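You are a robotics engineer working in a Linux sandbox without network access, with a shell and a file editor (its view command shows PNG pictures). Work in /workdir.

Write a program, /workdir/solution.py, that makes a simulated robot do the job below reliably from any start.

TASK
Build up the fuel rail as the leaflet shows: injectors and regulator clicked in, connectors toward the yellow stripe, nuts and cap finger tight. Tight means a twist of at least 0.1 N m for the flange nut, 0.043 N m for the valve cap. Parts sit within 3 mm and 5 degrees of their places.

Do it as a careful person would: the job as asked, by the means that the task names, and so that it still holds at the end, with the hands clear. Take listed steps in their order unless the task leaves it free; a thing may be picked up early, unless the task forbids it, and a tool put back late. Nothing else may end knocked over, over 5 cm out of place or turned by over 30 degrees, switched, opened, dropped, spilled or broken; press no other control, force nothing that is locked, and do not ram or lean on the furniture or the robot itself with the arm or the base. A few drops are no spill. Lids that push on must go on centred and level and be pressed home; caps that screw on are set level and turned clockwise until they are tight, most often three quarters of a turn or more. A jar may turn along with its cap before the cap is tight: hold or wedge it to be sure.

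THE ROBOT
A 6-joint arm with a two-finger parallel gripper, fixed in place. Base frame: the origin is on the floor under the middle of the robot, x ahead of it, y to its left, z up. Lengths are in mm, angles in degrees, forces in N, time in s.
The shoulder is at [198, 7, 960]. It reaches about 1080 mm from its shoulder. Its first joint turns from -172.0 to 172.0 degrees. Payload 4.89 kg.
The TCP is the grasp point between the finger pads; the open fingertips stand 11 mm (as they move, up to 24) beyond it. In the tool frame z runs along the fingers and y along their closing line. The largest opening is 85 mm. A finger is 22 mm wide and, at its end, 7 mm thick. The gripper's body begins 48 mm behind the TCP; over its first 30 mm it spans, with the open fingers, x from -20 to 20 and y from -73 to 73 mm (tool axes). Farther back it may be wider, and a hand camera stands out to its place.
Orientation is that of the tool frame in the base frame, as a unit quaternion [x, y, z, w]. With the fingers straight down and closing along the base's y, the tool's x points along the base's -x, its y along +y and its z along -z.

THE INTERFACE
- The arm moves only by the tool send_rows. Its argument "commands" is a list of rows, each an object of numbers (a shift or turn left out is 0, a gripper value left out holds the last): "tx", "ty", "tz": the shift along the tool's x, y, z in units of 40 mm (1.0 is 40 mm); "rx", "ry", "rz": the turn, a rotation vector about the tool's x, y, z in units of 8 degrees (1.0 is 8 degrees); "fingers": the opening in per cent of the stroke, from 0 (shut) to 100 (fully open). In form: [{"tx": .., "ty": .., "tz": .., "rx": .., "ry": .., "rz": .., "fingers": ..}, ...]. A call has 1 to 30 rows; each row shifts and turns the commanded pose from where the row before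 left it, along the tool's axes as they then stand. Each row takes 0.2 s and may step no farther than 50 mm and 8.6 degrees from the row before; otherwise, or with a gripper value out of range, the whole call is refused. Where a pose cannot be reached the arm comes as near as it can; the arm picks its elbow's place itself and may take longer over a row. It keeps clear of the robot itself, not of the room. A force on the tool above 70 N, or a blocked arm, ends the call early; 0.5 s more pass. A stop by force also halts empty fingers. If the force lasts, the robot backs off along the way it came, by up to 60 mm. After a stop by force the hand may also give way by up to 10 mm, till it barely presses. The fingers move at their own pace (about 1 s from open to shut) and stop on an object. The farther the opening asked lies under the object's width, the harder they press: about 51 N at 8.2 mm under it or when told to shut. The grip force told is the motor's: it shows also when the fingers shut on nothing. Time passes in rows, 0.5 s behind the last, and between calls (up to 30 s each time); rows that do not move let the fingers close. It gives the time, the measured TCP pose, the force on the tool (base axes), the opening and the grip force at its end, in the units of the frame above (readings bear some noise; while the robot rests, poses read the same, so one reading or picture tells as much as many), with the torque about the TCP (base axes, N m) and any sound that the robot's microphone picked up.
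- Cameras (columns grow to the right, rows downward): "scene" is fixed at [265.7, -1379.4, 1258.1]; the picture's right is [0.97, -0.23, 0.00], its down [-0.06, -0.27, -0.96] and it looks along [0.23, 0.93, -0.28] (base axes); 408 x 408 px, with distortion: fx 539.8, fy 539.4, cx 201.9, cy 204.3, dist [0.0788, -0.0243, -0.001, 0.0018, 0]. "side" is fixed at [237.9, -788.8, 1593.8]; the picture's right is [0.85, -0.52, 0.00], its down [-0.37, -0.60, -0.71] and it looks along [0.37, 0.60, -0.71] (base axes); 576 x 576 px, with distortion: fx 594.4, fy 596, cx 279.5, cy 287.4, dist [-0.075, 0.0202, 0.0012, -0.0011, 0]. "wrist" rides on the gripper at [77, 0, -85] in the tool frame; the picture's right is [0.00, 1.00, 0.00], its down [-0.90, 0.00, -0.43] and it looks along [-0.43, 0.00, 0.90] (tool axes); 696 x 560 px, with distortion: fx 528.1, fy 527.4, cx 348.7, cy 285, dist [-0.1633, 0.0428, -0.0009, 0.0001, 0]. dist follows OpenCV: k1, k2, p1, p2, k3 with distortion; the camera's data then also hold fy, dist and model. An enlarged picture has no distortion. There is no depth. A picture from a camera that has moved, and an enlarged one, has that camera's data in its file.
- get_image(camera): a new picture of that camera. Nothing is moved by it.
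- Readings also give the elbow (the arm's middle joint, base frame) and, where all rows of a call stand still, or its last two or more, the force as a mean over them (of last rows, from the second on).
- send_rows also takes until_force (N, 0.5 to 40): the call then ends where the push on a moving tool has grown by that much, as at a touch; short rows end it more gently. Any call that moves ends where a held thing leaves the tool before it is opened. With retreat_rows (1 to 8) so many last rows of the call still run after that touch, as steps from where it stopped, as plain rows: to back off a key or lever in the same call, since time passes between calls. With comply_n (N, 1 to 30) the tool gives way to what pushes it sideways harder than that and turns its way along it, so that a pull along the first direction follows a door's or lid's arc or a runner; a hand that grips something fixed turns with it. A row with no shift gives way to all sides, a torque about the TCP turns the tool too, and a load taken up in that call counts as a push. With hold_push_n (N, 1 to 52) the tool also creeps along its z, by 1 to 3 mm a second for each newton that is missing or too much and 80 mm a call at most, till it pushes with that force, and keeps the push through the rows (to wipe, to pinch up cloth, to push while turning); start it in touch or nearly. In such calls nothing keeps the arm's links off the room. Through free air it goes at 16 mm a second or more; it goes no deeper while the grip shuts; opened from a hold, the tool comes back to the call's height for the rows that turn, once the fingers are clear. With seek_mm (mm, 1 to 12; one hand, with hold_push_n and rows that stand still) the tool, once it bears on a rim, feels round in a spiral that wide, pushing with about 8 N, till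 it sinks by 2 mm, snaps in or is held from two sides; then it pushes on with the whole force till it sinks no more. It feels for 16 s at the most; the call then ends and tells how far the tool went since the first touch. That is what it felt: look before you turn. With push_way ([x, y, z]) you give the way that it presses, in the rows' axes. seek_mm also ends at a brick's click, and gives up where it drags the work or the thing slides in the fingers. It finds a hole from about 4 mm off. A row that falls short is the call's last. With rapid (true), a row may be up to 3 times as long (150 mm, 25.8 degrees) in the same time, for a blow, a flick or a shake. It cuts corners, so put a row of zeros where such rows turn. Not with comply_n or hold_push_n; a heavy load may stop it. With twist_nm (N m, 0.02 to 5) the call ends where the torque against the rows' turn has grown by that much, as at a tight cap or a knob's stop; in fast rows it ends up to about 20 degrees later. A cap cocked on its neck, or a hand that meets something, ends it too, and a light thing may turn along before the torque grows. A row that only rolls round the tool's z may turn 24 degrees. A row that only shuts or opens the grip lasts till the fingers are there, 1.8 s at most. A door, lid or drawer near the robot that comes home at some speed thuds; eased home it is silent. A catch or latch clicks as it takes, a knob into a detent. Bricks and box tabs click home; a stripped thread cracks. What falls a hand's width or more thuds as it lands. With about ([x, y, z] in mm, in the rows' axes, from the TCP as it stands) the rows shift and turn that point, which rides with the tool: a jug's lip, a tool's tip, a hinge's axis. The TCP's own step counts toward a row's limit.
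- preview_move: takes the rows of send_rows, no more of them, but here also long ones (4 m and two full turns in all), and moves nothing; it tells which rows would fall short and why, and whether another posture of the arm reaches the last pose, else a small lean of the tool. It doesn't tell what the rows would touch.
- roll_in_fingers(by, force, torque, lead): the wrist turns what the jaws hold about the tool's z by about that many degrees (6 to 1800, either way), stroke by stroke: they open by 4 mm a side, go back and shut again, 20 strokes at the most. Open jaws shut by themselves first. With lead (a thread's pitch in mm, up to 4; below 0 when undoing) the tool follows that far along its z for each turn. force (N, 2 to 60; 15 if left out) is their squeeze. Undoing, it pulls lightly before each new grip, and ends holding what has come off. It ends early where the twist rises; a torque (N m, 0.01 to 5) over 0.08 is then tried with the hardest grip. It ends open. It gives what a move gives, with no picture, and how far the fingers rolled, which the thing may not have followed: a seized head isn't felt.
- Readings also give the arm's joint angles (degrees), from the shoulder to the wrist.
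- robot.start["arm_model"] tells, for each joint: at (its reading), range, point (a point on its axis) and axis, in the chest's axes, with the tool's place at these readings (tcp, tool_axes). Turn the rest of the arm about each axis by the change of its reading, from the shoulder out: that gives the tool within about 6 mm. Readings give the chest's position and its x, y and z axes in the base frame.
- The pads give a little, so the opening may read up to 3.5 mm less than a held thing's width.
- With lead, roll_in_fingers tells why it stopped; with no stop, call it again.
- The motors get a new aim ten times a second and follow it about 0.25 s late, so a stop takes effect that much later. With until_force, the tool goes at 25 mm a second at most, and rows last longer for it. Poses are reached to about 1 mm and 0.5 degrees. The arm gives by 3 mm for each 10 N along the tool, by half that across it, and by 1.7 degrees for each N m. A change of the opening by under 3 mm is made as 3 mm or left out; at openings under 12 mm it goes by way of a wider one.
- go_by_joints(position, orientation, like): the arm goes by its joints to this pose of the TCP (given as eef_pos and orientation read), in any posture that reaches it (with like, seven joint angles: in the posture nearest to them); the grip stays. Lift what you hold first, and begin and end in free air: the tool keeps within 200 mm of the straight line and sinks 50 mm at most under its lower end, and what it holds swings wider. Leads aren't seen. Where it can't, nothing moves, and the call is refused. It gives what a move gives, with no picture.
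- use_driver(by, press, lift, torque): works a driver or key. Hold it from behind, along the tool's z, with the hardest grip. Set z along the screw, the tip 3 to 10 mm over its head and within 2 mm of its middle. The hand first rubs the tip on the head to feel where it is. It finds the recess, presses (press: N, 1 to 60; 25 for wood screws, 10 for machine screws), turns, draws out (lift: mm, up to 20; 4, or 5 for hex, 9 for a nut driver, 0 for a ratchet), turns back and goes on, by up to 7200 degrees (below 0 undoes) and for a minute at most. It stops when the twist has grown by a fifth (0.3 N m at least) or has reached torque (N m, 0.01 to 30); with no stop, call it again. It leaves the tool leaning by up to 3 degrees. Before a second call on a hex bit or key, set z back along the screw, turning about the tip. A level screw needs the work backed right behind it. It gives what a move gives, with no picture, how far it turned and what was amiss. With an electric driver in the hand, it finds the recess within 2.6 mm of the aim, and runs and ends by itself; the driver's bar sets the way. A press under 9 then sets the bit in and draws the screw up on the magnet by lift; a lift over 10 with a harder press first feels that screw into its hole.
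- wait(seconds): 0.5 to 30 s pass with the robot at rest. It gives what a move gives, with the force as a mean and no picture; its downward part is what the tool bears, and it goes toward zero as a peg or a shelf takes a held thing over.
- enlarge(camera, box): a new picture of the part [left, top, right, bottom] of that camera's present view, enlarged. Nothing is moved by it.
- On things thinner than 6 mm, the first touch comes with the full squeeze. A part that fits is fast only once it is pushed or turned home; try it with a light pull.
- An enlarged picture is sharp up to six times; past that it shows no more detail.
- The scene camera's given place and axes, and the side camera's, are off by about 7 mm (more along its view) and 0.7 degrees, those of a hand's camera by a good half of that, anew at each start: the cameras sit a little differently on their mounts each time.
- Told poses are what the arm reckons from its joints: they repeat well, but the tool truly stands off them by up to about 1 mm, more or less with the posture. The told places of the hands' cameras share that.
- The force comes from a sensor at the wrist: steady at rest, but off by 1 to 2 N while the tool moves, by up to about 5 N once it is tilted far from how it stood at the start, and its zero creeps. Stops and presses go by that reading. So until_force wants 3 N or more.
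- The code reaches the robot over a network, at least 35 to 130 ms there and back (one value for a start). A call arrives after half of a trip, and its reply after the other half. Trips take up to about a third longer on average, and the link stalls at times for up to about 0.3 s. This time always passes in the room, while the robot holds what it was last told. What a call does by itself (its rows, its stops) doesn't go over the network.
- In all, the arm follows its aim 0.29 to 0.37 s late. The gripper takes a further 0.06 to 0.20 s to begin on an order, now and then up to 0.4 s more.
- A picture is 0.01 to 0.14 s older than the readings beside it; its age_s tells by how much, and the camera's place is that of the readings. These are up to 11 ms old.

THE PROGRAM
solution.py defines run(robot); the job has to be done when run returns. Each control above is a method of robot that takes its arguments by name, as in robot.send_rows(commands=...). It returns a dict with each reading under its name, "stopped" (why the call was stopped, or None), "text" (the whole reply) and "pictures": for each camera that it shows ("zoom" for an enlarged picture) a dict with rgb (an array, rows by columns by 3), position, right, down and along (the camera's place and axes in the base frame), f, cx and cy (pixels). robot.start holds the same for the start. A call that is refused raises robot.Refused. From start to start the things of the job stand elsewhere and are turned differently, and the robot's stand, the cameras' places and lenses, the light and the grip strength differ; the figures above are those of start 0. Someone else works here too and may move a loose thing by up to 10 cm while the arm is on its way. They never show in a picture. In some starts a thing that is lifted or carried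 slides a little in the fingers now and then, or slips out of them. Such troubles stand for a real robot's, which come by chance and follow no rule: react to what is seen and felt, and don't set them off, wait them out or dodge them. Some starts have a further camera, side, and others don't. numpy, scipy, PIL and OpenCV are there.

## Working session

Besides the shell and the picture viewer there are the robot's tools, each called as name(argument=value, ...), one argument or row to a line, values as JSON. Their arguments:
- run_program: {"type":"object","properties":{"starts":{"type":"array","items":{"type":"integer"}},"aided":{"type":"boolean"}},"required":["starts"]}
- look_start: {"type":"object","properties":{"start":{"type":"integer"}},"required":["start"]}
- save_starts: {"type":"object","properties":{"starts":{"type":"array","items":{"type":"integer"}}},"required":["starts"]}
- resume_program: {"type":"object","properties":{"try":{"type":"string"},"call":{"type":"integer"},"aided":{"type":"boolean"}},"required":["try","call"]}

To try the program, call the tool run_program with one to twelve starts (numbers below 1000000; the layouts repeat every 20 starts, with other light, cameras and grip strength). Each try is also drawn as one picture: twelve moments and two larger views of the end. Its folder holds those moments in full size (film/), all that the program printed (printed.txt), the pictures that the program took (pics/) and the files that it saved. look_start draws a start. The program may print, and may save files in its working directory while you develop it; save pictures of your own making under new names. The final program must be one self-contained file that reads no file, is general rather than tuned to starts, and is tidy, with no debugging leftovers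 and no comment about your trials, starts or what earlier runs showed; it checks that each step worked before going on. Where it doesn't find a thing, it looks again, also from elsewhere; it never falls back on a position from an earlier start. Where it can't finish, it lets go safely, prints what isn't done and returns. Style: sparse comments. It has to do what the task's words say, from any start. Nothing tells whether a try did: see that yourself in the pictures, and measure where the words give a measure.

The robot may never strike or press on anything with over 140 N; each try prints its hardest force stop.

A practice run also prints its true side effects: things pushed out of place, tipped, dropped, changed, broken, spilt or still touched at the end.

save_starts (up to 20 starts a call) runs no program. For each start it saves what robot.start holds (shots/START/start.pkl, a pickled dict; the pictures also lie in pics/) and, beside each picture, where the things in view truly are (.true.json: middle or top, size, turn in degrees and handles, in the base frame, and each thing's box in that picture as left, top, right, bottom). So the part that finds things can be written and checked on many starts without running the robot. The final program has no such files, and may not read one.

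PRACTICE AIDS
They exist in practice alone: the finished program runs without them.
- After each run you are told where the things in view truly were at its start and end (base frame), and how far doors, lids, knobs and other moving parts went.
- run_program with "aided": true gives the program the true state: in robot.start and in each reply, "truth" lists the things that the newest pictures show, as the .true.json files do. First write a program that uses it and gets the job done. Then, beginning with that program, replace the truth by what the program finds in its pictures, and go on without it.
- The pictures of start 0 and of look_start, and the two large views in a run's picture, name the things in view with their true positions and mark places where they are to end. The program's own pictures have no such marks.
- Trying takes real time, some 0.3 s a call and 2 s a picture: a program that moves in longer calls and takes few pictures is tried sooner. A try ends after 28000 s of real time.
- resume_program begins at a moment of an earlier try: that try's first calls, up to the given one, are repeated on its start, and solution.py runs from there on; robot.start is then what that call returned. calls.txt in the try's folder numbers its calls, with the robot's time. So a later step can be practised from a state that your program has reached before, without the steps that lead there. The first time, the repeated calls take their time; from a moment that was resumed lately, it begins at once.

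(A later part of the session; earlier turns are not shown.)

```bash
cd /workdir; head -30 runs/031_start60/log.txt | cut -c1-150; ls runs/031_start60/pics/*.png | head -12; echo; head -70 runs/031_start63/log.txt | cut -c1-200
```

```text
1 2.2 rows commands=7 -> [441.9, -47.2, 1222.5] F [-1.0, -0.4, -1.2] gap 85.2 0.0  | 
3 7.3 rows commands=6 -> [564.4, -144.3, 1126.1] F [-0.9, 0.8, -1.0] gap 85.2 0.0  | 
5 12.2 rows commands=14 -> [609.3, -63.5, 1130.1] F [1.0, -0.1, -0.4] gap 85.2 0.0  | 
7 15.8 rows commands=14 -> [586.2, -322.9, 1130.5] F [-0.2, -1.1, 1.8] gap 85.2 0.2  | 
9 24.2 rows commands=24 -> [458.9, -331.5, 1230.3] F [0.6, 0.7, -2.6] gap 85.2 0.0  | 
11 29.9 rows commands=8 -> [642.8, -192.8, 1130.3] F [-1.1, 0.5, -2.0] gap 85.2 0.1  | 
13 34.7 rows commands=14 -> [608.8, -60.5, 1130.9] F [0.7, -0.1, 1.0] gap 85.2 0.0  | 
15 38.3 rows commands=14 -> [585.8, -320.3, 1130.9] F [0.3, -0.9, 1.6] gap 85.2 0.0  | 
17 47.8 rows commands=30 -> [464.7, 125.2, 1213.6] F [-0.4, 0.5, -1.6] gap 85.2 0.1  | 
18 49.0 rows commands=3 -> [441.0, 143.9, 1222.0] F [-1.0, 0.4, -1.3] gap 85.2 0.0  | 
20 58.8 rows commands=22 -> [198.5, -495.6, 1230.7] F [0.2, -0.2, 0.0] gap 85.2 0.1  | 
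22 70.0 rows commands=30 -> [288.3, 463.0, 1232.0] F [-1.2, -0.2, -0.7] gap 85.2 0.2  | 
23 71.7 rows commands=1 -> [288.4, 463.0, 1232.0] F [-1.3, -0.3, -0.6] gap 85.2 0.0  | 
25 80.7 rows commands=30 -> [154.5, -354.6, 1185.9] F [-0.7, 0.6, -1.5] gap 85.2 0.1  | 
26 81.9 rows commands=3 -> [95.5, -355.1, 1179.7] F [-0.5, 0.3, -1.0] gap 85.2 0.1  | 
28 94.5 rows commands=30 -> [37.2, 394.7, 1223.8] F [-0.1, -0.2, 0.4] gap 85.2 0.1  | 
29 95.4 rows commands=1 -> [37.6, 394.7, 1223.9] F [0.0, -0.2, 0.8] gap 85.2 0.1  | 
31 102.4 rows commands=25 -> [678.4, -5.2, 1222.6] F [-0.5, 0.5, -0.8] gap 85.2 0.1  | 
33 105.9 rows commands=7 -> [651.9, -191.1, 1130.8] F [-1.1, 1.1, -1.2] gap 85.2 0.1  | 
35 110.7 rows commands=14 -> [608.5, -62.0, 1132.1] F [1.0, -0.4, 0.5] gap 85.2 0.1  | 
37 114.3 rows commands=14 -> [585.6, -323.0, 1132.2] F [0.2, -1.3, 2.1] gap 85.2 0.2  | 
39 122.3 rows commands=23 -> [506.6, -409.7, 1224.0] F [-0.3, 0.4, -0.2] gap 85.2 0.1  | 
41 127.0 rows commands=8 -> [643.5, -191.7, 1130.9] F [-1.3, 0.3, -2.1] gap 85.2 0.1  | 
43 131.9 rows commands=14 -> [608.3, -60.0, 1132.5] F [1.3, -0.3, 1.0] gap 85.2 0.0  | 
45 135.5 rows commands=14 -> [585.5, -320.0, 1132.2] F [0.4, -0.8, 2.4] gap 85.2 0.1  | 
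47 144.9 rows commands=30 -> [609.4, 264.2, 1217.2] F [-0.4, -0.4, -0.1] gap 85.2 0.1  | 
48 146.2 rows commands=3 -> [586.1, 298.3, 1223.4] F [-0.6, -0.2, -0.5] gap 85.2 0.0  | 
50 153.7 rows commands=27 -> [243.4, -579.4, 1223.2] F [-0.4, 0.3, 0.0] gap 85.2 0.1  | 
52 164.8 rows commands=30 -> [505.5, 429.7, 1223.2] F [-0.8, 0.4, 0.0] gap 85.2 0.0  | 
53 166.5 rows commands=5 -> [375.1, 534.6, 1223.3] F [-0.8, 0.3, -0.9] gap 85.2 0.0  | 
runs/031_start60/pics/000_scene.png
runs/031_start60/pics/000_side.png
runs/031_start60/pics/000_wrist.png
runs/031_start60/pics/002_wrist.png
runs/031_start60/pics/005_wrist.png
runs/031_start60/pics/007_wrist.png
runs/031_start60/pics/010_wrist.png
runs/031_start60/pics/013_wrist.png
runs/031_start60/pics/016_wrist.png
runs/031_start60/pics/018_wrist.png
runs/031_start60/pics/021_wrist.png
runs/031_start60/pics/025_wrist.png

1 2.7 rows commands=9 -> [401.9, -254.1, 1219.2] F [0.9, 0.3, 0.1] gap 85.2 0.1  | 
3 7.2 rows commands=6 -> [384.7, -391.2, 1125.8] F [0.5, 0.4, 0.7] gap 85.2 0.1  | 
5 12.0 rows commands=14 -> [498.5, -360.9, 1130.6] F [0.2, -0.6, 0.5] gap 85.2 0.2  | 
7 15.7 rows commands=14 -> [291.4, -529.2, 1130.2] F [0.1, 0.4, -0.2] gap 85.2 0.0  | 
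9 23.4 rows commands=7 -> [154.8, -715.5, 1160.3] F [0.3, 0.1, 0.1] gap 85.2 0.2  | 
  scan 16 new [('regulator block', np.float64(0.94)), ('valve cap', np.float64(0.87)), ('flange nut', np.float64(0.83)), ('flange nut', np.float64(0.84))] gone [] 2.7s
17 30.2 rows commands=14 -> [424.7, -490.5, 1160.5] F [0.4, -1.0, 0.2] gap 85.2 0.1  | 
  scan 21 new [('rail', np.float64(0.61)), ('regulator', np.float64(0.72)), ('injector', np.float64(0.79)), ('injector', np.float64(0.74))] gone [] 16.8s
22 51.1 rows commands=11 -> [691.0, -220.1, 1160.9] F [0.7, -0.9, 0.3] gap 85.2 0.0  | 
  scan 26 new [('injector block', np.float64(0.88)), ('injector', np.float64(0.79)), ('injector', np.float64(0.78))] gone [] 9.3s
   manifold [ 417.1 -445.5  799.8] m [-0.  0. 70.] tilt 0.0 q 0.57 
   leaflet [ 576.1 -664.3  861.3] m [ 44.  266.9 131.5] tilt 0.0 q 0.50 
   regulator block [ 261.1 -672.   738.7] m [270.8  48.1   8.9] tilt 0.0 q 0.94 
   valve cap [ 314.5 -398.9  737.8] m [  38.8 -105.8    8. ] tilt 0.0 q 0.87 
   flange nut [ 141.6 -655.1  735. ] m [342.6 -48.9   5.2] tilt 0.0 q 0.83 
   flange nut [  41.5 -715.   735. ] m [455.6 -78.1   5.2] tilt 0.0 q 0.84 
   rail [ 556.7 -253.4  752.7] m [-234.9  -35.6   22.9] tilt 0.0 q 0.61 
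   regulator [ 367.6 -345.8  748.2] m [ -36.2 -105.2   18.4] tilt 90.0 q 0.72 
   injector [ 564.5 -420.2  739.6] m [-121.6   87.1    9.8] tilt 92.0 q 0.79 
   injector [ 505.7 -523.7  739.6] m [ -6.6 117.9   9.8] tilt 92.0 q 0.74 
   injector block [ 675.5 -187.   740.9] m [-365.5    2.3   11. ] tilt 0.0 q 0.88 
   injector [ 706.3 -116.2  740.7] m [-437.5  -25.5   10.8] tilt 85.1 q 0.79 
   injector [590.2 -69.7 739.6] m [-389.1 -140.8    9.8] tilt 92.0 q 0.78 
## checkpoint 26
  plan injector w 68 at [-3.12 11.64 34.  ] leans 5 6 open 82 82 manifold [-468.76  -82.3    12.03] 3.2s
  plan injector w 34.1 at [ 4.17 19.1  45.24] leans 32 60 open 48.1 48.1 injector block [25.  30.   8.8] 0.3s
  plan injector w 34.1 at [ 4.17 19.1  45.24] leans 32 60 open 48.1 48.1 injector block [25.  30.   8.8] 0.3s
27 67.0 rows commands=[48.1] -> [691.0, -220.2, 1161.0] F [0.3, -1.0, 0.6] gap 48.4 0.1  | 
28 69.9 rows commands=11 -> [578.7, -117.4, 817.5] F [1.7, -1.2, 0.9] gap 48.4 0.1  | 
  locate 29 injector q 0.84 moved [-3.2   6.79  0.  ] [ 0.   -0.01  0.  ] foot 729.8 tilt 92.0 4.9s
  plan injector w 34.1 at [ 4.17 19.1  45.24] leans 32 60 open 48.1 48.1 injector block [25.  30.   8.8] 0.3s
30 76.5 rows commands=3 -> [577.7, -100.4, 800.6] F [1.2, -1.2, 1.1] gap 48.4 0.0  | 
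31 79.3 rows commands=4 until_force=8 -> [584.7, -77.7, 763.4] F [1.2, -1.4, 2.6] gap 48.4 0.3 STOP | stopped in row 4: touch
32 81.0 rows commands=5 -> [574.9, -110.9, 817.9] F [1.2, -0.8, 0.5] gap 48.4 0.1  | 
#! Trouble the injector is not where the fingers sought it
## checkpoint 32
33 83.2 rows commands=7 -> [570.0, -87.3, 1041.3] F [0.6, -0.6, 0.2] gap 48.4 0.1  | 
  scan 34 new [] gone [] 0.3s
35 85.7 rows commands=6 -> [533.6, -270.9, 1035.7] F [0.7, -0.3, 0.1] gap 48.4 0.0  | 
  scan 36 new [('rail', np.float64(0.55))] gone [] 4.7s
  plan injector w 34.1 at [ 4.17 19.1  45.24] leans 32 60 open 39.1 48.1 injector block [-25.   30.    8.8] 0.2s
  plan injector w 34.1 at [ 4.17 19.1  45.24] leans 32 60 open 39.1 48.1 injector block [-25.   30.    8.8] 0.2s
37 91.9 rows commands=[39.1] -> [533.8, -270.7, 1035.8] F [0.5, -0.5, 0.1] gap 39.2 0.0  | 
38 94.7 rows commands=10 -> [613.2, -412.8, 818.2] F [0.6, 0.3, 0.7] gap 39.2 0.1  | 
  locate 39 injector q 0.72 moved [-8.74  1.08  0.  ] [-0.06  0.41 -0.01] foot 729.8 tilt 92.0 6.2s
  plan injector w 13.5 at [-5.89 22.   70.53] leans 33 60 open 27.5 27.5 injector block [-25.   30.    8.8] 0.3s
40 102.5 rows commands=[27.5] -> [613.1, -412.9, 818.2] F [0.5, 0.5, 0.8] gap 27.2 0.1  | 
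41 103.7 rows commands=2 -> [631.5, -423.4, 821.4] F [0.7, 0.5, 0.4] gap 27.2 0.2  | 
42 104.8 rows commands=2 -> [620.6, -423.2, 805.1] F [1.2, 0.2, 0.9] gap 27.2 0.1  | 
43 107.7 rows commands=4 until_force=8 -> [595.5, -422.8, 767.8] F [1.5, 0.1, 1.9] gap 27.2 0.3 STOP | stopped in row 4: touch
44 109.4 rows commands=5 -> [631.5, -423.7, 820.7] F [1.0, 0.5, 0.2] gap 27.2 0.1  | 
#! Trouble the injector is not where the fingers sought it
## checkpoint 44
45 114.0 rows commands=19 -> [585.7, -441.2, 1039.6] F [1.7, -0.5, 0.6] gap 27.2 0.1  | 
  scan 46 new [] gone [] 0.3s
  plan injector w 34.1 at [  4.17 -19.1   45.24] leans 32 60 open 48.1 48.1 injector block [-25.  -30.    8.8] 0.2s
  plan injector w 34.1 at [  4.17 -19.1   45.24] leans 32 60 open 48.1 48.1 injector block [-25.  -30.    8.8] 0.2s
47 116.1 rows commands=[48.1] -> [585.7, -441.2, 1039.6] F [1.8, -0.4, 0.6] gap 48.4 0.1  | 
48 119.5 rows commands=13 -> [544.7, -493.4, 817.5] F [0.6, 0.7, 0.3] gap 48.4 0.1  | 
  locate 49 injector q 0.81 moved [-2.94 -7.17  0.  ] [0.02 0.15 0.01] foot 729.8 tilt 92.0 5.8s
  plan injector w 34.1 at [  4.17 -19.1   45.24] leans 32 60 open 48.1 48.1 injector block [-25.  -30.    8.8] 0.2s
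50 126.8 rows commands=3 -> [533.4, -507.8, 800.9] F [0.8, 1.0, 0.3] gap 48.4 0.1  | 
51 129.8 rows commands=4 until_force=8 -> [515.1, -523.1, 763.3] F [0.6, 0.8, 1.5] gap 48.4 0.1 STOP | stopped in row 4: touch
52 131.5 rows commands=5 -> [541.1, -500.1, 817.6] F [0.2, 0.4, -0.3] gap 48.4 0.0  | 
#! Trouble the injector is not where the fingers sought it
## checkpoint 52
53 133.7 rows commands=7 -> [529.9, -506.4, 1040.0] F [0.2, 0.5, -0.1] gap 48.4 0.1  | 
  scan 54 new [] gone [] 0.4s
  plan injector w 68 at [-3.12 11.64 34.  ] leans 5 6 open 82 82 manifold [-486.62  -81.06   12.03] 2.1s
  plan injector w 34.1 at [  4.17 -19.1   45.24] leans 32 60 open 48.1 48.1 injector block [ 25.  -30.    8.8] 0.2s
```

```bash
cd /workdir && wc -l src/*.py && cat src/f_find.py
```

```text
   107 src/a_geom.py
   167 src/b_solids.py
   255 src/c_parts.py
    67 src/d_kin.py
   161 src/e_vision.py
   389 src/f_find.py
    66 src/g_arm.py
   213 src/h_plan.py
   168 src/i_sight.py
   393 src/j_job.py
  1986 total
def refine(shape, pose, views, others, reaches, spread):
    """Fits a shape to its edges in some pictures; gives the pose, and its agreement with them."""
    def posed(x):
        return pose @ shift(shape.middle) @ nudge(x) @ shift(-shape.middle)

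    x, spread = np.zeros(6), np.array(spread, float)
    for reach in reaches:
        matches = [match_edges(view, shape, posed(x), others(view), reach) for view in views]
        weights = np.concatenate([m.weights for m in matches])
        if weights.sum() < 5:
            return pose, 0.0, 0.0
        tolerance = max(reach / 3, 0.12, 0.4 / max(m.scale for m in matches))
        x = least_squares(lambda x: np.concatenate([m.misses(posed(x)) for m in matches]), weights, spread, tolerance, x)
    return posed(x), *agreement(matches, posed(x))


def agreement(matches, pose):
    """The share of the edge points that were found in their places, and their number."""
    good = sum(m.weights[np.abs(m.misses(pose)) < max(0.3, 0.7 / m.scale)].sum() for m in matches)
    sought = max(sum(m.sought for m in matches), 20)
    return good / sought, sought


def overlap(thing, view, screens):
    """How much of its coloured patch the picture and the model of a thing have in common."""
    corners = view.project(thing.solids.corners.reshape(-1, 3))
    pixels = np.stack(np.meshgrid(*np.linspace(corners.min(0), corners.max(0), 50).T), -1).reshape(-1, 2)
    rays = view.rays(pixels)
    depth, stuff = thing.solids.cast(view.eye, rays)
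    shown = view.shows(pixels) & (depth < screens.cast(view.eye, rays)[0])
    expected, seen = stuff == thing.kind.mark, sample(view.tints[thing.kind.mark], pixels[None])[0] > 0.5
    return np.sum(shown & expected & seen) / max(np.sum(shown & (expected | seen)), 1)


def silhouette(thing, view, screens):
    """How much the outline of a thing and the grey patch around it have in common."""
    around = outline(view, thing.solids, 25) & ~outline(view, screens, 1)
    expected, seen = outline(view, thing.solids), view.tints[STEEL] > 0.5
    return np.sum(around & expected & seen) / max(np.sum(around & (expected | seen)), 1)


def outline(view, solids, grow=0.0):
    """The mask of the pixels that the bodies cover, grown by some mm."""
    mask = np.zeros(view.size[::-1], np.uint8)
    for corners, middle in zip(solids.corners, solids.balls[:, :3]):
        corners = np.vstack([corners, (corners + np.roll(corners, 1, 0)) / 2])
        if ((corners - view.eye) @ view.camera[:3, 2]).min() > 10:
            hull = cv2.convexHull(view.project(corners).round().astype(np.int32))
            cv2.fillConvexPoly(mask, hull, 1)
            cv2.polylines(mask, [hull], True, 1, 1 + int(2 * grow * view.focal[0] / norm(middle - view.eye)))
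    return mask > 0


class Evidence:
    """For each stuff and pixel of a picture, how much it speaks for that stuff where no known thing accounts for it."""

    def __init__(self, view, screens, known):
        tints, light = view.tints, -0.9 * view.tints[BLACK]
        dark = np.maximum(ramp(-light, 0.45, 0.85) * tints[STEEL], ramp(-light, 1, 1.4)) * (1 - tints[GREEN]) * (1 - tints[BLUE])
        looks = {**tints, BLACK: dark, STEEL: tints[STEEL] * (1 - dark * 0.7), WHITE: tints[STEEL] * ramp(light, 0, 0.2)}
        maps = np.stack([looks[stuff] - 0.4 for stuff in sorted(looks)])
        for alike in ([STEEL, BLACK, WHITE], [BRASS, YELLOW], [GREEN], [BLUE]):
            taken = outline(view, known.only(np.isin(known.stuff, alike)), 1.5)
            maps[alike] = np.where(taken, np.minimum(maps[alike], -0.01), maps[alike])
        self.view, self.maps = view, np.pad(maps * ~outline(view, screens, 1), ((0, 0), (1, 1), (1, 1)))

    def patches(self, kind, level):
        """The middles of the patches of colour that may belong to this kind."""
        view = self.view
        mask = (self.maps[kind.mark, 1:-1, 1:-1] > 0).astype(np.uint8)
        scale = view.focal[0] / norm(view.on_level(view.size / 2, level) - view.eye)
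        kernel = cv2.getStructuringElement(cv2.MORPH_ELLIPSE, (int(2 * scale) * 2 + 1,) * 2)
        mask = cv2.morphologyEx(mask, cv2.MORPH_CLOSE, kernel)
        if kind.mark == WHITE:
            mask = cv2.morphologyEx(mask, cv2.MORPH_OPEN, kernel, iterations=4)
        _, labels, stats, middles = cv2.connectedComponentsWithStats(mask)
        deep = self.maps[YELLOW, 1:-1, 1:-1] > -0.1 if kind.mark == BRASS else mask
        for count, core, pixel in zip(stats[1:, 4], np.bincount(labels.ravel(), deep.ravel())[1:], middles[1:]):
            size = ((view.on_level(pixel, level) - view.eye) @ view.camera[:3, 2] / view.focal[0]) ** 2
            if kind.area[0] < count * size < kind.area[1] and core * size > kind.area[0] / 3:
                yield pixel

    def likeness(self, shape, axes, origins):
        """For many poses, how well the colours agree, how much of the shape is in sight, and how much could be."""
        skin = probes(shape)
        points = skin[:, :3] @ axes.transpose(0, 2, 1) + origins[:, None]
        facing = np.maximum(((skin[:, 3:6] @ axes.transpose(0, 2, 1)) * unit(self.view.eye - points)).sum(-1), 0)
        pixels = np.clip(self.view.project(points).round().astype(int) + 1, 0, self.view.size + 1)
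        votes = self.maps[skin[:, 6].astype(int), pixels[..., 1], pixels[..., 0]]
        return (votes * facing) @ skin[:, 7], ((votes != 0) * facing) @ skin[:, 7], facing @ skin[:, 7]


@lru_cache(None)
def probes(shape):
    """A few skin points of each stuff, weighted so that small coloured patches count."""
    rows = []
    for stuff in np.unique(shape.skin[:, 6]):
        skin = shape.skin[shape.skin[:, 6] == stuff]
        share = skin[:, 7].sum() / shape.skin[:, 7].sum()
        count = int(30 + share * max(220, skin[:, 7].sum() / 120))
        picked = np.random.default_rng(0).choice(len(skin), count, p=skin[:, 7] / skin[:, 7].sum())
        rows.append(np.c_[skin[picked, :7], np.full(count, skin[:, 7].sum() / count / share ** 0.3)])
    return np.vstack(rows)


def best_poses(kind, evidence, axes, origins, count):
    """The few distinct poses that agree best with the colours, each slid and turned on the bench to agree better."""
    def score(axes, origins):
        return sum(e.likeness(kind.shape, axes, origins)[0] for e in evidence)

    middle, picked = kind.shape.middle, []
    scores = np.concatenate([score(axes[i:i + 300], origins[i:i + 300]) for i in range(0, len(axes), 300)])
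    for i in np.argsort(-scores)[:200]:
        pose = frame(axes[i], origins[i])
        if len(picked) < count and all(apart(kind, pose, other)[1] > 50 for other in picked):
            picked.append(pose)
    for pose in picked:
        for size, (move, turn) in product((1, 0.5, 0.2), ((X, 0), (Y, 0), (0 * X, 12))):
            steps = size * np.array([0, *np.linspace(-1, 1, 12)])[:, None]
            axes = Rotation.from_rotvec(steps * turn * Z, degrees=True).as_matrix() @ pose[:3, :3]
            way = spin(Z, bearing(pose[:3, 0] if pose[2, 2] > 0.99 or kind in (RAIL, LEAFLET) else pose[:3, 2]))[:3, :3] @ move
            origins = carry(pose, middle) + steps * way * 0.3 * kind.shape.radius - axes @ middle
            best = np.argmax(score(axes, origins))
            pose = frame(axes[best], origins[best])
        yield pose


def edge_lines(view, scale):
    """For each pixel and each of eight directions, how near an edge runs that way."""
    slopes = np.stack(np.gradient(np.sqrt(view.rgb + 10), axis=(1, 0)), -1)
    slopes = np.stack([np.linalg.norm(slopes @ way[:2], axis=2) for way in heading(np.arange(8) * 22.5)], -1)
    lines, size = np.maximum(np.roll(slopes, 4, 2) - slopes, 0), (int(scale) + 1,) * 2
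    return cv2.blur(cv2.dilate(lines / (lines + 0.25), np.ones(size)), size)


def tumbled(thing, view):
    """The few poses near a round thing's place, tipped in any way, whose edges lie best on those of a picture."""
    shape, sight, scale = thing.kind.shape, unit(thing.middle - view.eye), view.focal[0] / thing.seen_from
    lines, offsets, options = edge_lines(view, scale), np.array(list(product(np.linspace(-8, 8, 11), repeat=2))), []
    for tip in range(0, 181, 9):
        pose = pointing(sight, X, thing.middle) @ spin(X, tip) @ shift(-shape.middle)
        rows = shape.edges(carry(inverse(pose), view.eye), 2)
        rays = carry(pose, rows[:, :3]) - view.eye
        rows = rows[shape.solids.at(pose).cast(view.eye, unit(rays))[0] > np.linalg.norm(rays, axis=1) - 0.5]
        for turn, far in product(np.arange(0, 360, 9 / max(np.sin(np.radians(tip)), 0.025)), (-15, -5, 5)):
            there = shift(thing.middle + far * sight) @ spin(sight, turn) @ shift(-thing.middle) @ pose
            pixels, ahead = (view.project(carry(there, rows[:, :3] + step * rows[:, 3:6])) for step in (0, 0.1))
            ways = np.round(np.arctan2(*(ahead - pixels).T[::-1]) * 8 / np.pi).astype(int) % 8
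            x, y = np.clip(pixels + scale * offsets[:, None], 0, view.size - 1).astype(int).T
            scores = lines[y, x, ways[:, None]].mean(0) * len(rows) ** 0.35
            options.append((scores.max(), shift(view.camera[:3, :2] @ offsets[scores.argmax()]) @ there))
    return [pose for _, pose in sorted(options, key=lambda option: -option[0])[:10]]


def apart(kind, a, b):
    """How far two poses of a kind lie apart, in mm and degrees, its symmetry aside."""
    distance = norm(carry(a, kind.shape.middle) - carry(b, kind.shape.middle))
    roll = abs(wrap(bearing(a[:3, :3].T @ b[:3, 0]), kind.period)) if kind.period else 0
    return distance, max(angle_between(a[:3, 2], b[:3, 2]), roll)


def foot(kind, pose):
    return carry(pose, kind.shape.points)[:, 2].min()


def attitude(pose):
    """How far a pose is tipped from upright, and rolled about its own axis."""
    return angle_between(pose[:3, 2], Z), 180 - bearing(pose[2])


def slid(kind, pose, view, level):
    """The pose, moved along the line of sight until the thing's foot is at this level."""
    sight = carry(pose, kind.shape.middle) - view.eye
    return shift(sight * (level - foot(kind, pose)) / sight[2]) @ pose


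def turned_like(kind, pose, other):
    """Of the poses in which the thing looks the same, the one nearest to another."""
    roll = bearing(pose[:3, :3].T @ other[:3, 0])
    return pose @ spin(Z, kind.period * round(roll / kind.period) if kind.period else roll)


class Scene:
    """What is known of the bench and the things on it."""

    def __init__(self):
        self.level = BENCH
        self.things = []
        self.fences = []

    def first(self, kind):
        return next((thing for thing in self.things if thing.kind is kind), None)

    def loose(self, kind):
        return [thing for thing in self.things if thing.kind is kind and not thing.fitted]

    def lacks(self, kind):
        return sum(thing.kind is kind for thing in self.things) < NEEDED.get(kind, 1)

    def solids(self, without=None):
        return Solids.join([thing.solids for thing in self.things if thing is not without])

    def leaflet(self):
        return Solids.join([thing.solids for thing in self.things if thing.kind is LEAFLET])

    def top(self):
        return slab((-3000, 3000), (-3000, 3000), (-100, 0), shift(self.level * Z))

    def hindrances(self, without=None):
        return Solids.join([self.solids(without), *self.fences])

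    def obstacles(self, without=None):
        return Solids.join([self.top(), self.hindrances(without)])

    def screens(self, without=None):
        """For a picture, the bodies that may hide a thing in it."""
        solids = self.solids(without)
        return lambda view: Solids.join([solids, view.hand])

    def evidence(self, view, without=None):
        return Evidence(view, Solids.join([view.hand, self.leaflet()]), self.solids(without))

    def inland(self, pose):
        """How far inside the edges of the bench's clear part a pose lies."""
        manifold = self.first(MANIFOLD)
        if manifold is None:
            return np.inf
        x, y, _ = carry(inverse(manifold.pose), pose[:3, 3])
        return min(WORK_SIDE - abs(x), y - WORK_FRONT, WORK_BACK - y)

    def on_bench(self, point):
        return self.inland(shift(point)) > -35

    def grounded(self, kind, pose):
        """Where a thing comes to rest that is let go just above the bench."""
        return shift(np.clip(self.level - foot(kind, pose), -12, 0) * Z) @ pose

    def floors(self, kind, view, pixel):
        """The heights of what a thing seen at this pixel may rest on."""
        if kind is RAIL or not kind.rests:
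            return [self.level]
        under = Solids.join([self.top(), *(thing.solids for thing in self.things if thing.fitted or not thing.kind.rests)])
        ray = view.rays(pixel)
        low, high = (max(self.level, view.eye[2] + ray[2] * min(solids.cast(view.eye, ray[None])[0][0], 3000) - 12)
                     for solids in (under.only(under.balls[:, 2] < self.level + 50), under))
        return [low, high] if high > low + 15 else [low]

    def settle(self, kind, pose, views, without=None, rough=3.0, spread=None):
        """The thing at the pose near this one that fits the pictures."""
        reaches, screens = [r for r in (12, 6, 3, 2, 1.3, 0.8) if r <= rough] + [0.5], self.screens(without)
        spread = spread or ((4, 4, 4, 8, 8, 8) if kind.rests else (20, 20, 0.7, 0.01, 0.01, 10))
        thing = Thing(kind, *refine(kind.shape, pose, views, screens, reaches, spread))
        thing.seen_from = norm(thing.middle - views[0].eye)
        if kind in (INJECTOR, RAIL):
            thing.colours = (overlap if kind is INJECTOR else silhouette)(thing, views[0], screens(views[0]))
        if kind is INJECTOR:  # its connector cannot lie inside the bench
            thing.quality *= 1 - ramp((self.level - foot(kind, thing.pose)) / thing.seen_from, 0.025, 0.1)
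        return thing

    def around_bar(self, pose, evidence):
        """For each way in which the rail may rest, its likeliest poses with the bar on the same line in the picture."""
        for flip, roll in product((0, 180), RAIL_ROLLS):
            start = shift(carry(pose, BAR_Z * Z)) @ spin(Z, bearing(pose[:3, 0]) + flip) @ spin(X, roll) @ shift(-BAR_Z * Z)
            origins = carry(slid(RAIL, start, evidence.view, self.level), np.outer(range(-180, 181, 4), X))
            scores = evidence.likeness(RAIL.shape, start[None, :3, :3], origins)[0]
            peaks = np.flatnonzero(scores == maximum_filter1d(scores, 11))
            yield from (frame(start[:3, :3], origins[i]) for i in peaks[np.argsort(-scores[peaks])[:3]])

    def polish(self, thing, evidence, without=None):
        """The best fit among those that start turned from this one."""
        kind, view = thing.kind, evidence.view
        if not kind.period and thing.quality < 0.5:
            found = [self.settle(kind, pose, [view], without, 3, (4, 4, 8, 8, 8, 8)) for pose in tumbled(thing, view)]
            thing = max([thing, *(t for t in found if t.quality > 0.5)], key=lambda t: t.merit)
        for _ in range(3):
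            starts = self.around_bar(thing.pose, evidence) if kind is RAIL else thing.pose @ kind.variants
            best = max((self.settle(kind, pose, [view], without, kind.rough) for pose in starts), key=lambda t: t.merit)
            if best.merit < 1.1 * thing.merit:
                return max(best, thing, key=lambda t: t.merit)
            thing = best
        return thing

    def rest(self, thing, view):
        """Makes good what a single picture leaves open: the thing's distance, and a slight tilt or roll."""
        kind, (tilt, roll) = thing.kind, attitude(thing.pose)
        axes, low = thing.pose, foot(kind, thing.pose) < self.level + 3
        if min(tilt, 180 - tilt) < (8 if kind is RAIL else 5):
            axes = pointing(Z if tilt < 90 else -Z, thing.pose[:3, 0])
        for rest in kind.rests:
            off = wrap(rest[1] - roll, kind.period) if kind.period else 0
            if low and rest[0] % 180 and abs(tilt - rest[0]) < 3 and abs(off) < 10:
                axes = spin(Z, bearing(thing.pose[:3, 2])) @ spin(Y, rest[0]) @ spin(Z, roll + off)
        thing.pose = frame(axes[:3, :3], thing.middle) @ shift(-kind.shape.middle)
        if low:
            thing.pose = slid(kind, thing.pose, view, self.level)
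        return thing

    def guesses(self, kind, evidence, pixel):
        """For each way in which it may rest, the likeliest poses of a thing seen at this pixel."""
        view = evidence.view
        ray = view.rays(pixel)
        offsets, corners = np.array(list(product(*kind.leeway, [0]))), kind.shape.solids.corners.reshape(-1, 3)
        for floor, axes in product(self.floors(kind, view, pixel), kind.turns):
            anchors = axes @ np.array(kind.anchor, float)
            heights = floor + anchors[:, 2] - (axes[:, 2] @ corners.T).min(1)
            origins = view.eye + np.outer((heights - view.eye[2]) / ray[2], ray) - anchors
            origins = (origins[:, None] + offsets @ axes.transpose(0, 2, 1)).reshape(-1, 3)
            yield from best_poses(kind, [evidence], np.repeat(axes, len(offsets), 0), origins, 2)

    def spot(self, kind, view, without=None, near=None, within=130.0):
        """The things of this kind that a picture shows, besides the known ones, the clearest first."""
        evidence, found = self.evidence(view, without), []
        for pixel in evidence.patches(kind, self.level + 15):
            point = view.on_level(pixel, self.level + 15)
            printed = self.leaflet().cast(view.eye, view.rays(pixel)[None])[0][0] < norm(point - view.eye)
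            if self.on_bench(point) and not printed and (near is None or norm((point - near)[:2]) < within):
                thing = max((self.settle(kind, pose, [view], without, kind.rough)
                             for pose in self.guesses(kind, evidence, pixel)), key=lambda t: t.merit)
                if kind.rests:
                    thing = self.polish(thing, evidence, without)
                votes, seen, whole = np.ravel(evidence.likeness(kind.shape, thing.pose[None, :3, :3], thing.pose[None, :3, 3]))
                thing.quality *= ramp(votes / max(seen, 1), -0.1, 0.15) * ramp(seen / whole, 0.3, 0.7)
                if kind is RAIL:
                    thing.quality *= ramp(thing.colours, 0.45, 0.65)
                found.append(thing)
        return sorted(found, key=lambda thing: -thing.quality)

    def gone(self, thing, view):
        """Whether a picture shows that a loose thing is not where it was."""
        if thing.fitted or not thing.kind.rests:
            return False
        evidence = self.evidence(view, thing)
        votes, seen, whole = np.ravel(evidence.likeness(thing.kind.shape, thing.pose[None, :3, :3], thing.pose[None, :3, 3]))
        hidden = self.solids(thing).cast(view.eye, unit(thing.middle - view.eye)[None])[0][0] < norm(thing.middle - view.eye)
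        return seen > 0.7 * whole and votes < -0.25 * seen and not hidden

    def find_leaflet(self, views):
        manifold = self.first(MANIFOLD).pose
        evidence = [self.evidence(view) for view in views]
        poses = np.array([manifold @ shift([x, y, 0]) @ spin(Z, yaw) for x, y, yaw in
                          product(range(-240, 241, 40), range(140, 321, 20), range(-24, 25, 8))])
        pose = next(best_poses(LEAFLET, evidence, poses[:, :3, :3], poses[:, :3, 3], 1))
        for moves in ([shift(y * Y) @ spin(Z, yaw) for y, yaw in product((0, -10, 10), (0, -4, 4))],
                      [shift(x * X) for x in range(-45, 46, 15)]):
            leaflet = max((self.settle(LEAFLET, pose @ move, views, rough=12) for move in moves), key=lambda thing: thing.merit)
            pose = leaflet.pose
        return leaflet


def slab(xs, ys, zs, place):
    s = Shape(1000)
    s.box(xs, ys, zs, NOTHING, place)
    return s.bodies[0]


def calibrate(views, pose):
    """The manifold's pose and the camera's offset from its told place: the best fit from several first guesses."""
    manifold, offset = fit_camera(views, pose, np.eye(4), 12)
    level = shift((BENCH - manifold.pose[2, 3]) * Z) @ manifold.pose
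    fits = [fit_camera(views, level @ shift(move), offset, 3) for move in (0 * X, 4 * X, -4 * X, 4 * Y, -4 * Y)]
    manifold, offset = max([(manifold, offset), *fits], key=lambda fit: fit[0].quality)
    for view in views:
        view.camera = view.told @ offset
    return manifold, offset


def fit_camera(views, pose, offset, rough):
    """Fits the manifold's pose and the camera's offset to the edges of the manifold and the finger pads."""
    outlines, pads, nothing = manifold_shape(fine=False), pads_shape(views[0].gap), Solids.join([])
    x, spread = np.r_[difference(np.eye(4), offset), np.zeros(6)], np.array([5, 5, 5, 0.6, 0.6, 0.6, 30, 30, 30, 0.01, 0.01, 10])
    for reach in (r for r in (12, 8, 5, 3, 2, 1.2, 0.7, 0.5) if r <= rough):
        for view in views:
            view.camera = view.told @ nudge(x[:6])
        shape = MANIFOLD.shape if reach < 2.5 else outlines
        matches = [match_edges(view, shape, pose @ nudge(x[6:]), view.hand, reach) for view in views]
        fingers = [match_edges(view, pads, view.tool, nothing, min(reach, 5)) for view in views]

        def misses(x):
            offset, manifold = nudge(x[:6]), pose @ nudge(x[6:])
            return np.concatenate([m.misses(manifold, m.view.told @ offset) for m in matches]
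                                  + [m.misses(m.view.tool, m.view.told @ offset) for m in fingers])

        weights = np.concatenate([m.weights for m in matches] + [6 * m.weights for m in fingers])
        x = least_squares(misses, weights, spread, max(0.2, reach / 3), x)
    for view in views:
        view.camera = view.told @ nudge(x[:6])
    return Thing(MANIFOLD, pose @ nudge(x[6:]), *agreement(matches, pose @ nudge(x[6:]))), nudge(x[:6])
```

```bash
cd /workdir && cat src/i_sight.py && cat dev/t_cal.py && cat dev/st.py
```

```text
# ---------------------------------------------------------------- getting about and looking

WANTED = (LARGE_BLOCK, SMALL_BLOCK, RAIL, REGULATOR, INJECTOR, CAP, NUT)
# Points around the manifold to look at, each with the camera's distance.
STATIONS = ((380, 30, 540), (0, 30, 540), (-380, 30, 540),
            *((x, y, 400) for y in (-100, 170) for x in (-450, -150, 150, 450)[::1 if y < 0 else -1]))


class Worker:
    """The arm with its camera, and what it knows of the bench."""

    def __init__(self, robot):
        self.robot, self.arm, self.scene = robot, Arm(robot), Scene()
        self.planner = Planner(robot.start, self.scene)
        self.lens = View(robot.start['pictures']['wrist'], np.zeros(3), np.eye(4), self.arm.pose, OPEN)
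        self.bench, self.offset = None, np.eye(4)
        self.held, self.hold, self.missed = None, None, None
        self.eyes = {station: [] for station in STATIONS}

    def go(self, pose):
        for _ in range(3):
            points = hand_shape(round(self.arm.gap)).points
            if self.held:
                points = np.vstack([points, carry(self.hold, self.held.kind.shape.points)])
            poses = self.planner.route(self.arm.aim, pose, points, self.scene.obstacles(self.held), self.held is not None)
            if not poses or self.arm.follow(poses):
                return
            self.check_hold()
        raise Trouble('the arm does not get where it should')

    def reach(self, pose):
        try:
            self.go(pose)
            return True
        except Trouble:
            return False

    def check_hold(self):
        if self.held and self.arm.stopped:
            self.arm.wait()
        if self.held and self.arm.gap < 6:
            thing, self.held = self.held, None
            self.lose(thing, self.arm.pose[:3, 3], 'is not in the fingers')

    def lose(self, thing, point, words):
        self.scene.things.remove(thing)
        self.missed = point
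        raise Trouble(f'the {thing.kind.name} {words}')

    def look(self, points=None):
        """A picture of the hand camera, enlarged around some points if they are given."""
        if points is None:
            picture = self.robot.get_image(camera='wrist')['pictures']['wrist']
        else:
            camera = self.arm.pose @ inverse(self.lens.tool) @ self.lens.told @ self.offset
            pixels, size = self.lens.project(points, camera), self.lens.size
            low, high = np.clip(pixels.min(0), 0, size), np.clip(pixels.max(0), 0, size)
            half = size * np.clip(np.max((high - low) / size), 1 / 6, 1) / 2
            middle = np.clip((low + high) / 2, half, size - half)
            box = np.r_[middle - half, middle + half].round().astype(int).tolist()
            picture = self.robot.enlarge(camera='wrist', box=box)['pictures']['zoom']
        if self.bench is None:
            self.bench = bench_shade(picture['rgb'])
        return View(picture, self.bench, self.offset, self.arm.pose, self.arm.gap)

    def look_at(self, point, radius):
        return self.look(ball(point, radius))

    def face(self, point, distance, **wishes):
        """Takes the camera to where it sees a point; tells whether it could."""
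        return any(map(self.reach, islice(self.planner.viewpoints(self.arm.aim, point, distance, **wishes), 3)))

    def find_manifold(self):
        """Finds the manifold from high up, and learns from it how the camera sits on the hand."""
        scene, base = self.scene, self.planner.kinematics.base
        scene.fences = [slab((-3000, 3000), (-3000, 3000), (0, min(300, self.arm.pose[2, 3] - BENCH - 40)), shift(BENCH * Z))]
        pictures = self.robot.start['pictures']
        fixed = pictures.get('side', pictures['scene'])
        aim = np.array(fixed['position']) + np.array(fixed['along']) * (BENCH - fixed['position'][2]) / fixed['along'][2]
        for reach, turn in product((480, 700), (0, -35, 35, -70, 70, -105, 105)):
            side = bearing(aim - base) + turn
            if not self.face(base * [1, 1, 0] + reach * heading(side) + BENCH * Z, 600, yaws=[side + 90]):
                continue
            self.bench = None
            found = scene.spot(MANIFOLD, self.look())
            if found and found[0].quality > 0.2:
                pose, views = found[0].pose, []
                for x, yaw in ((0, 90), (-150, 0), (150, -90)):
                    if self.face(carry(pose, [x, 0, 30]), 470, yaws=[bearing(pose[:3, 3] - base) + yaw]):
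                        views.append(self.look())
                        if len(views) == 1:
                            pose = (scene.spot(MANIFOLD, views[0]) + found)[0].pose
                manifold, offset = calibrate(views, pose) if len(views) > 1 else (found[0], self.offset)
                if manifold.quality > 0.5:
                    self.offset, scene.level = offset, manifold.pose[2, 3]
                    scene.things.append(manifold)
                    return views
        raise Trouble('the manifold is not to be seen')

    def survey(self):
        """Learns where everything is."""
        scene, views = self.scene, self.find_manifold()
        manifold = scene.first(MANIFOLD).pose
        leaflet = scene.find_leaflet(views)
        scene.things.append(leaflet)
        for station in STATIONS[:3]:
            self.visit(station)
        scene.fences = [slab((-1500, 1500), (WORK_BACK + 30, 1500), (0, 330), manifold),
                        slab((-215, 215), (-7, 190), (0, 305), leaflet.pose @ spin(X, -27.5))]
        self.search(WANTED, stations=STATIONS[3:])

    def visit(self, station):
        """Looks at a stretch of the bench, each time from another side."""
        scene, manifold, eyes = self.scene, self.scene.first(MANIFOLD).pose, self.eyes.get(station, [])
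        if self.face(carry(manifold, [*station[:2], 0]), station[2], unlike=eyes[-3:],
                     yaws=bearing(manifold[:3, 0]) + np.arange(0, 360, 90)):
            eyes.append((self.arm.pose @ MOUNT)[:3, 3])
            self.scan()
        rail = scene.first(RAIL)
        if rail and not rail.fitted and rail.vague and self.face(rail.middle, RAIL.close, without=rail):
            scene.things.remove(rail)
            self.scan()

    def search(self, kinds, near=None, stations=STATIONS):
        """Looks around a point, and then over the bench until all things of these kinds are known."""
        self.missed = None
        if near is not None:
            spot = carry(inverse(self.scene.first(MANIFOLD).pose), near)[:2]
            stations = sorted(stations, key=lambda station: norm(station[:2] - spot))
            self.visit((*spot, 420))
        for station in stations:
            if any(self.scene.lacks(kind) for kind in kinds):
                self.visit(station)

    def scan(self):
        """Forgets the loose things that are gone from their places in view, and takes note of new ones."""
        scene, view = self.scene, self.look()
        scene.things = [thing for thing in scene.things if not scene.gone(thing, view)]
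        for kind in WANTED:
            for pixel in scene.evidence(view).patches(kind, scene.level + 15) if scene.lacks(kind) else ():
                point = view.on_level(pixel, scene.level + 15)
                if scene.lacks(kind) and scene.on_bench(point) and view.shows(pixel, 20):
                    close = view if kind is RAIL else self.look_at(point, kind.shape.radius + 15)
                    for thing in scene.spot(kind, close, near=point, within=kind.shape.radius + 5)[:1]:
                        if thing.quality > kind.sure:
                            scene.things.append(scene.rest(thing, close))

    def locate(self, thing):
        """Measures a thing anew from where the camera is."""
        scene, kind = self.scene, thing.kind
        view = self.look_at(thing.middle, kind.shape.radius + 12)
        found = [scene.settle(kind, thing.pose, [view], thing, rough) for rough in (2, 6)]
        if not (thing.seat and max(t.quality * t.colours ** 3 for t in found) > 0.45):
            found += scene.spot(kind, view, thing, thing.middle, kind.shape.radius + 10)
        if max(t.quality for t in found) < 0.45:
            found.append(scene.polish(found[1], scene.evidence(view, thing), thing))
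        found = [t for t in found if t.quality > 0.35]
        if not found:
            self.lose(thing, thing.middle, 'is not where it was')
        best = max(found, key=lambda t: t.merit)
        same = [t for t in found if np.all(np.less(apart(kind, t.pose, thing.pose), (4, 20)))]
        if thing.views and same and best not in same:  # an earlier picture helps to tell two likely poses apart
            best = max(best, *same, key=lambda t: t.merit * scene.settle(kind, t.pose, thing.views[-1:], thing, kind.rough).merit)
        best = scene.rest(best, view)
        if apart(kind, best.pose, thing.pose)[0] > 6:
            thing.seat = None
        thing.pose, thing.seen_from = turned_like(kind, best.pose, thing.pose), best.seen_from
        thing.views = (*thing.views[-1:], view)
exec(open('/workdir/dev/lib.py').read())
import glob,os,time
from PIL import Image
for run in sorted(os.path.basename(r) for p in sys.argv[1:] for r in glob.glob('/workdir/runs/'+p)):
    S=shots(run); ns=list(S); sc=Scene()
    for k in range(6):
        bench=bench_shade(np.asarray(Image.open(S[ns[k]]['file']).convert('RGB')))
        f=sc.spot(MANIFOLD,view_of(S[ns[k]],bench))
        if f and f[0].quality>0.2: break
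    views=[view_of(S[n],bench) for n in ns[k+1:k+4]]
    pose=(sc.spot(MANIFOLD,views[0])+f)[0].pose
    m0,o0=fit_camera(views,pose,np.eye(4),12); t0=time.process_time()
    m,off=calibrate(views,pose)
    print(run,k,'q %.2f %.2f -> %.2f'%(f[0].quality,m0.quality,m.quality),m.pose[:3,3],difference(m0.pose,m.pose)[:3],np.abs(difference(o0,off)).max().round(2),'%.1fs'%(time.process_time()-t0),flush=True)
exec(open('/workdir/dev/lib.py').read())
STATE=None
exec(open('/workdir/dev/hook.py').read().split("def picture(")[0])
LOG[0]=sys.stdout
def state(p): return restore(pickle.load(open(p if p[0]=='/' else '/workdir/runs/'+p,'rb')))
```

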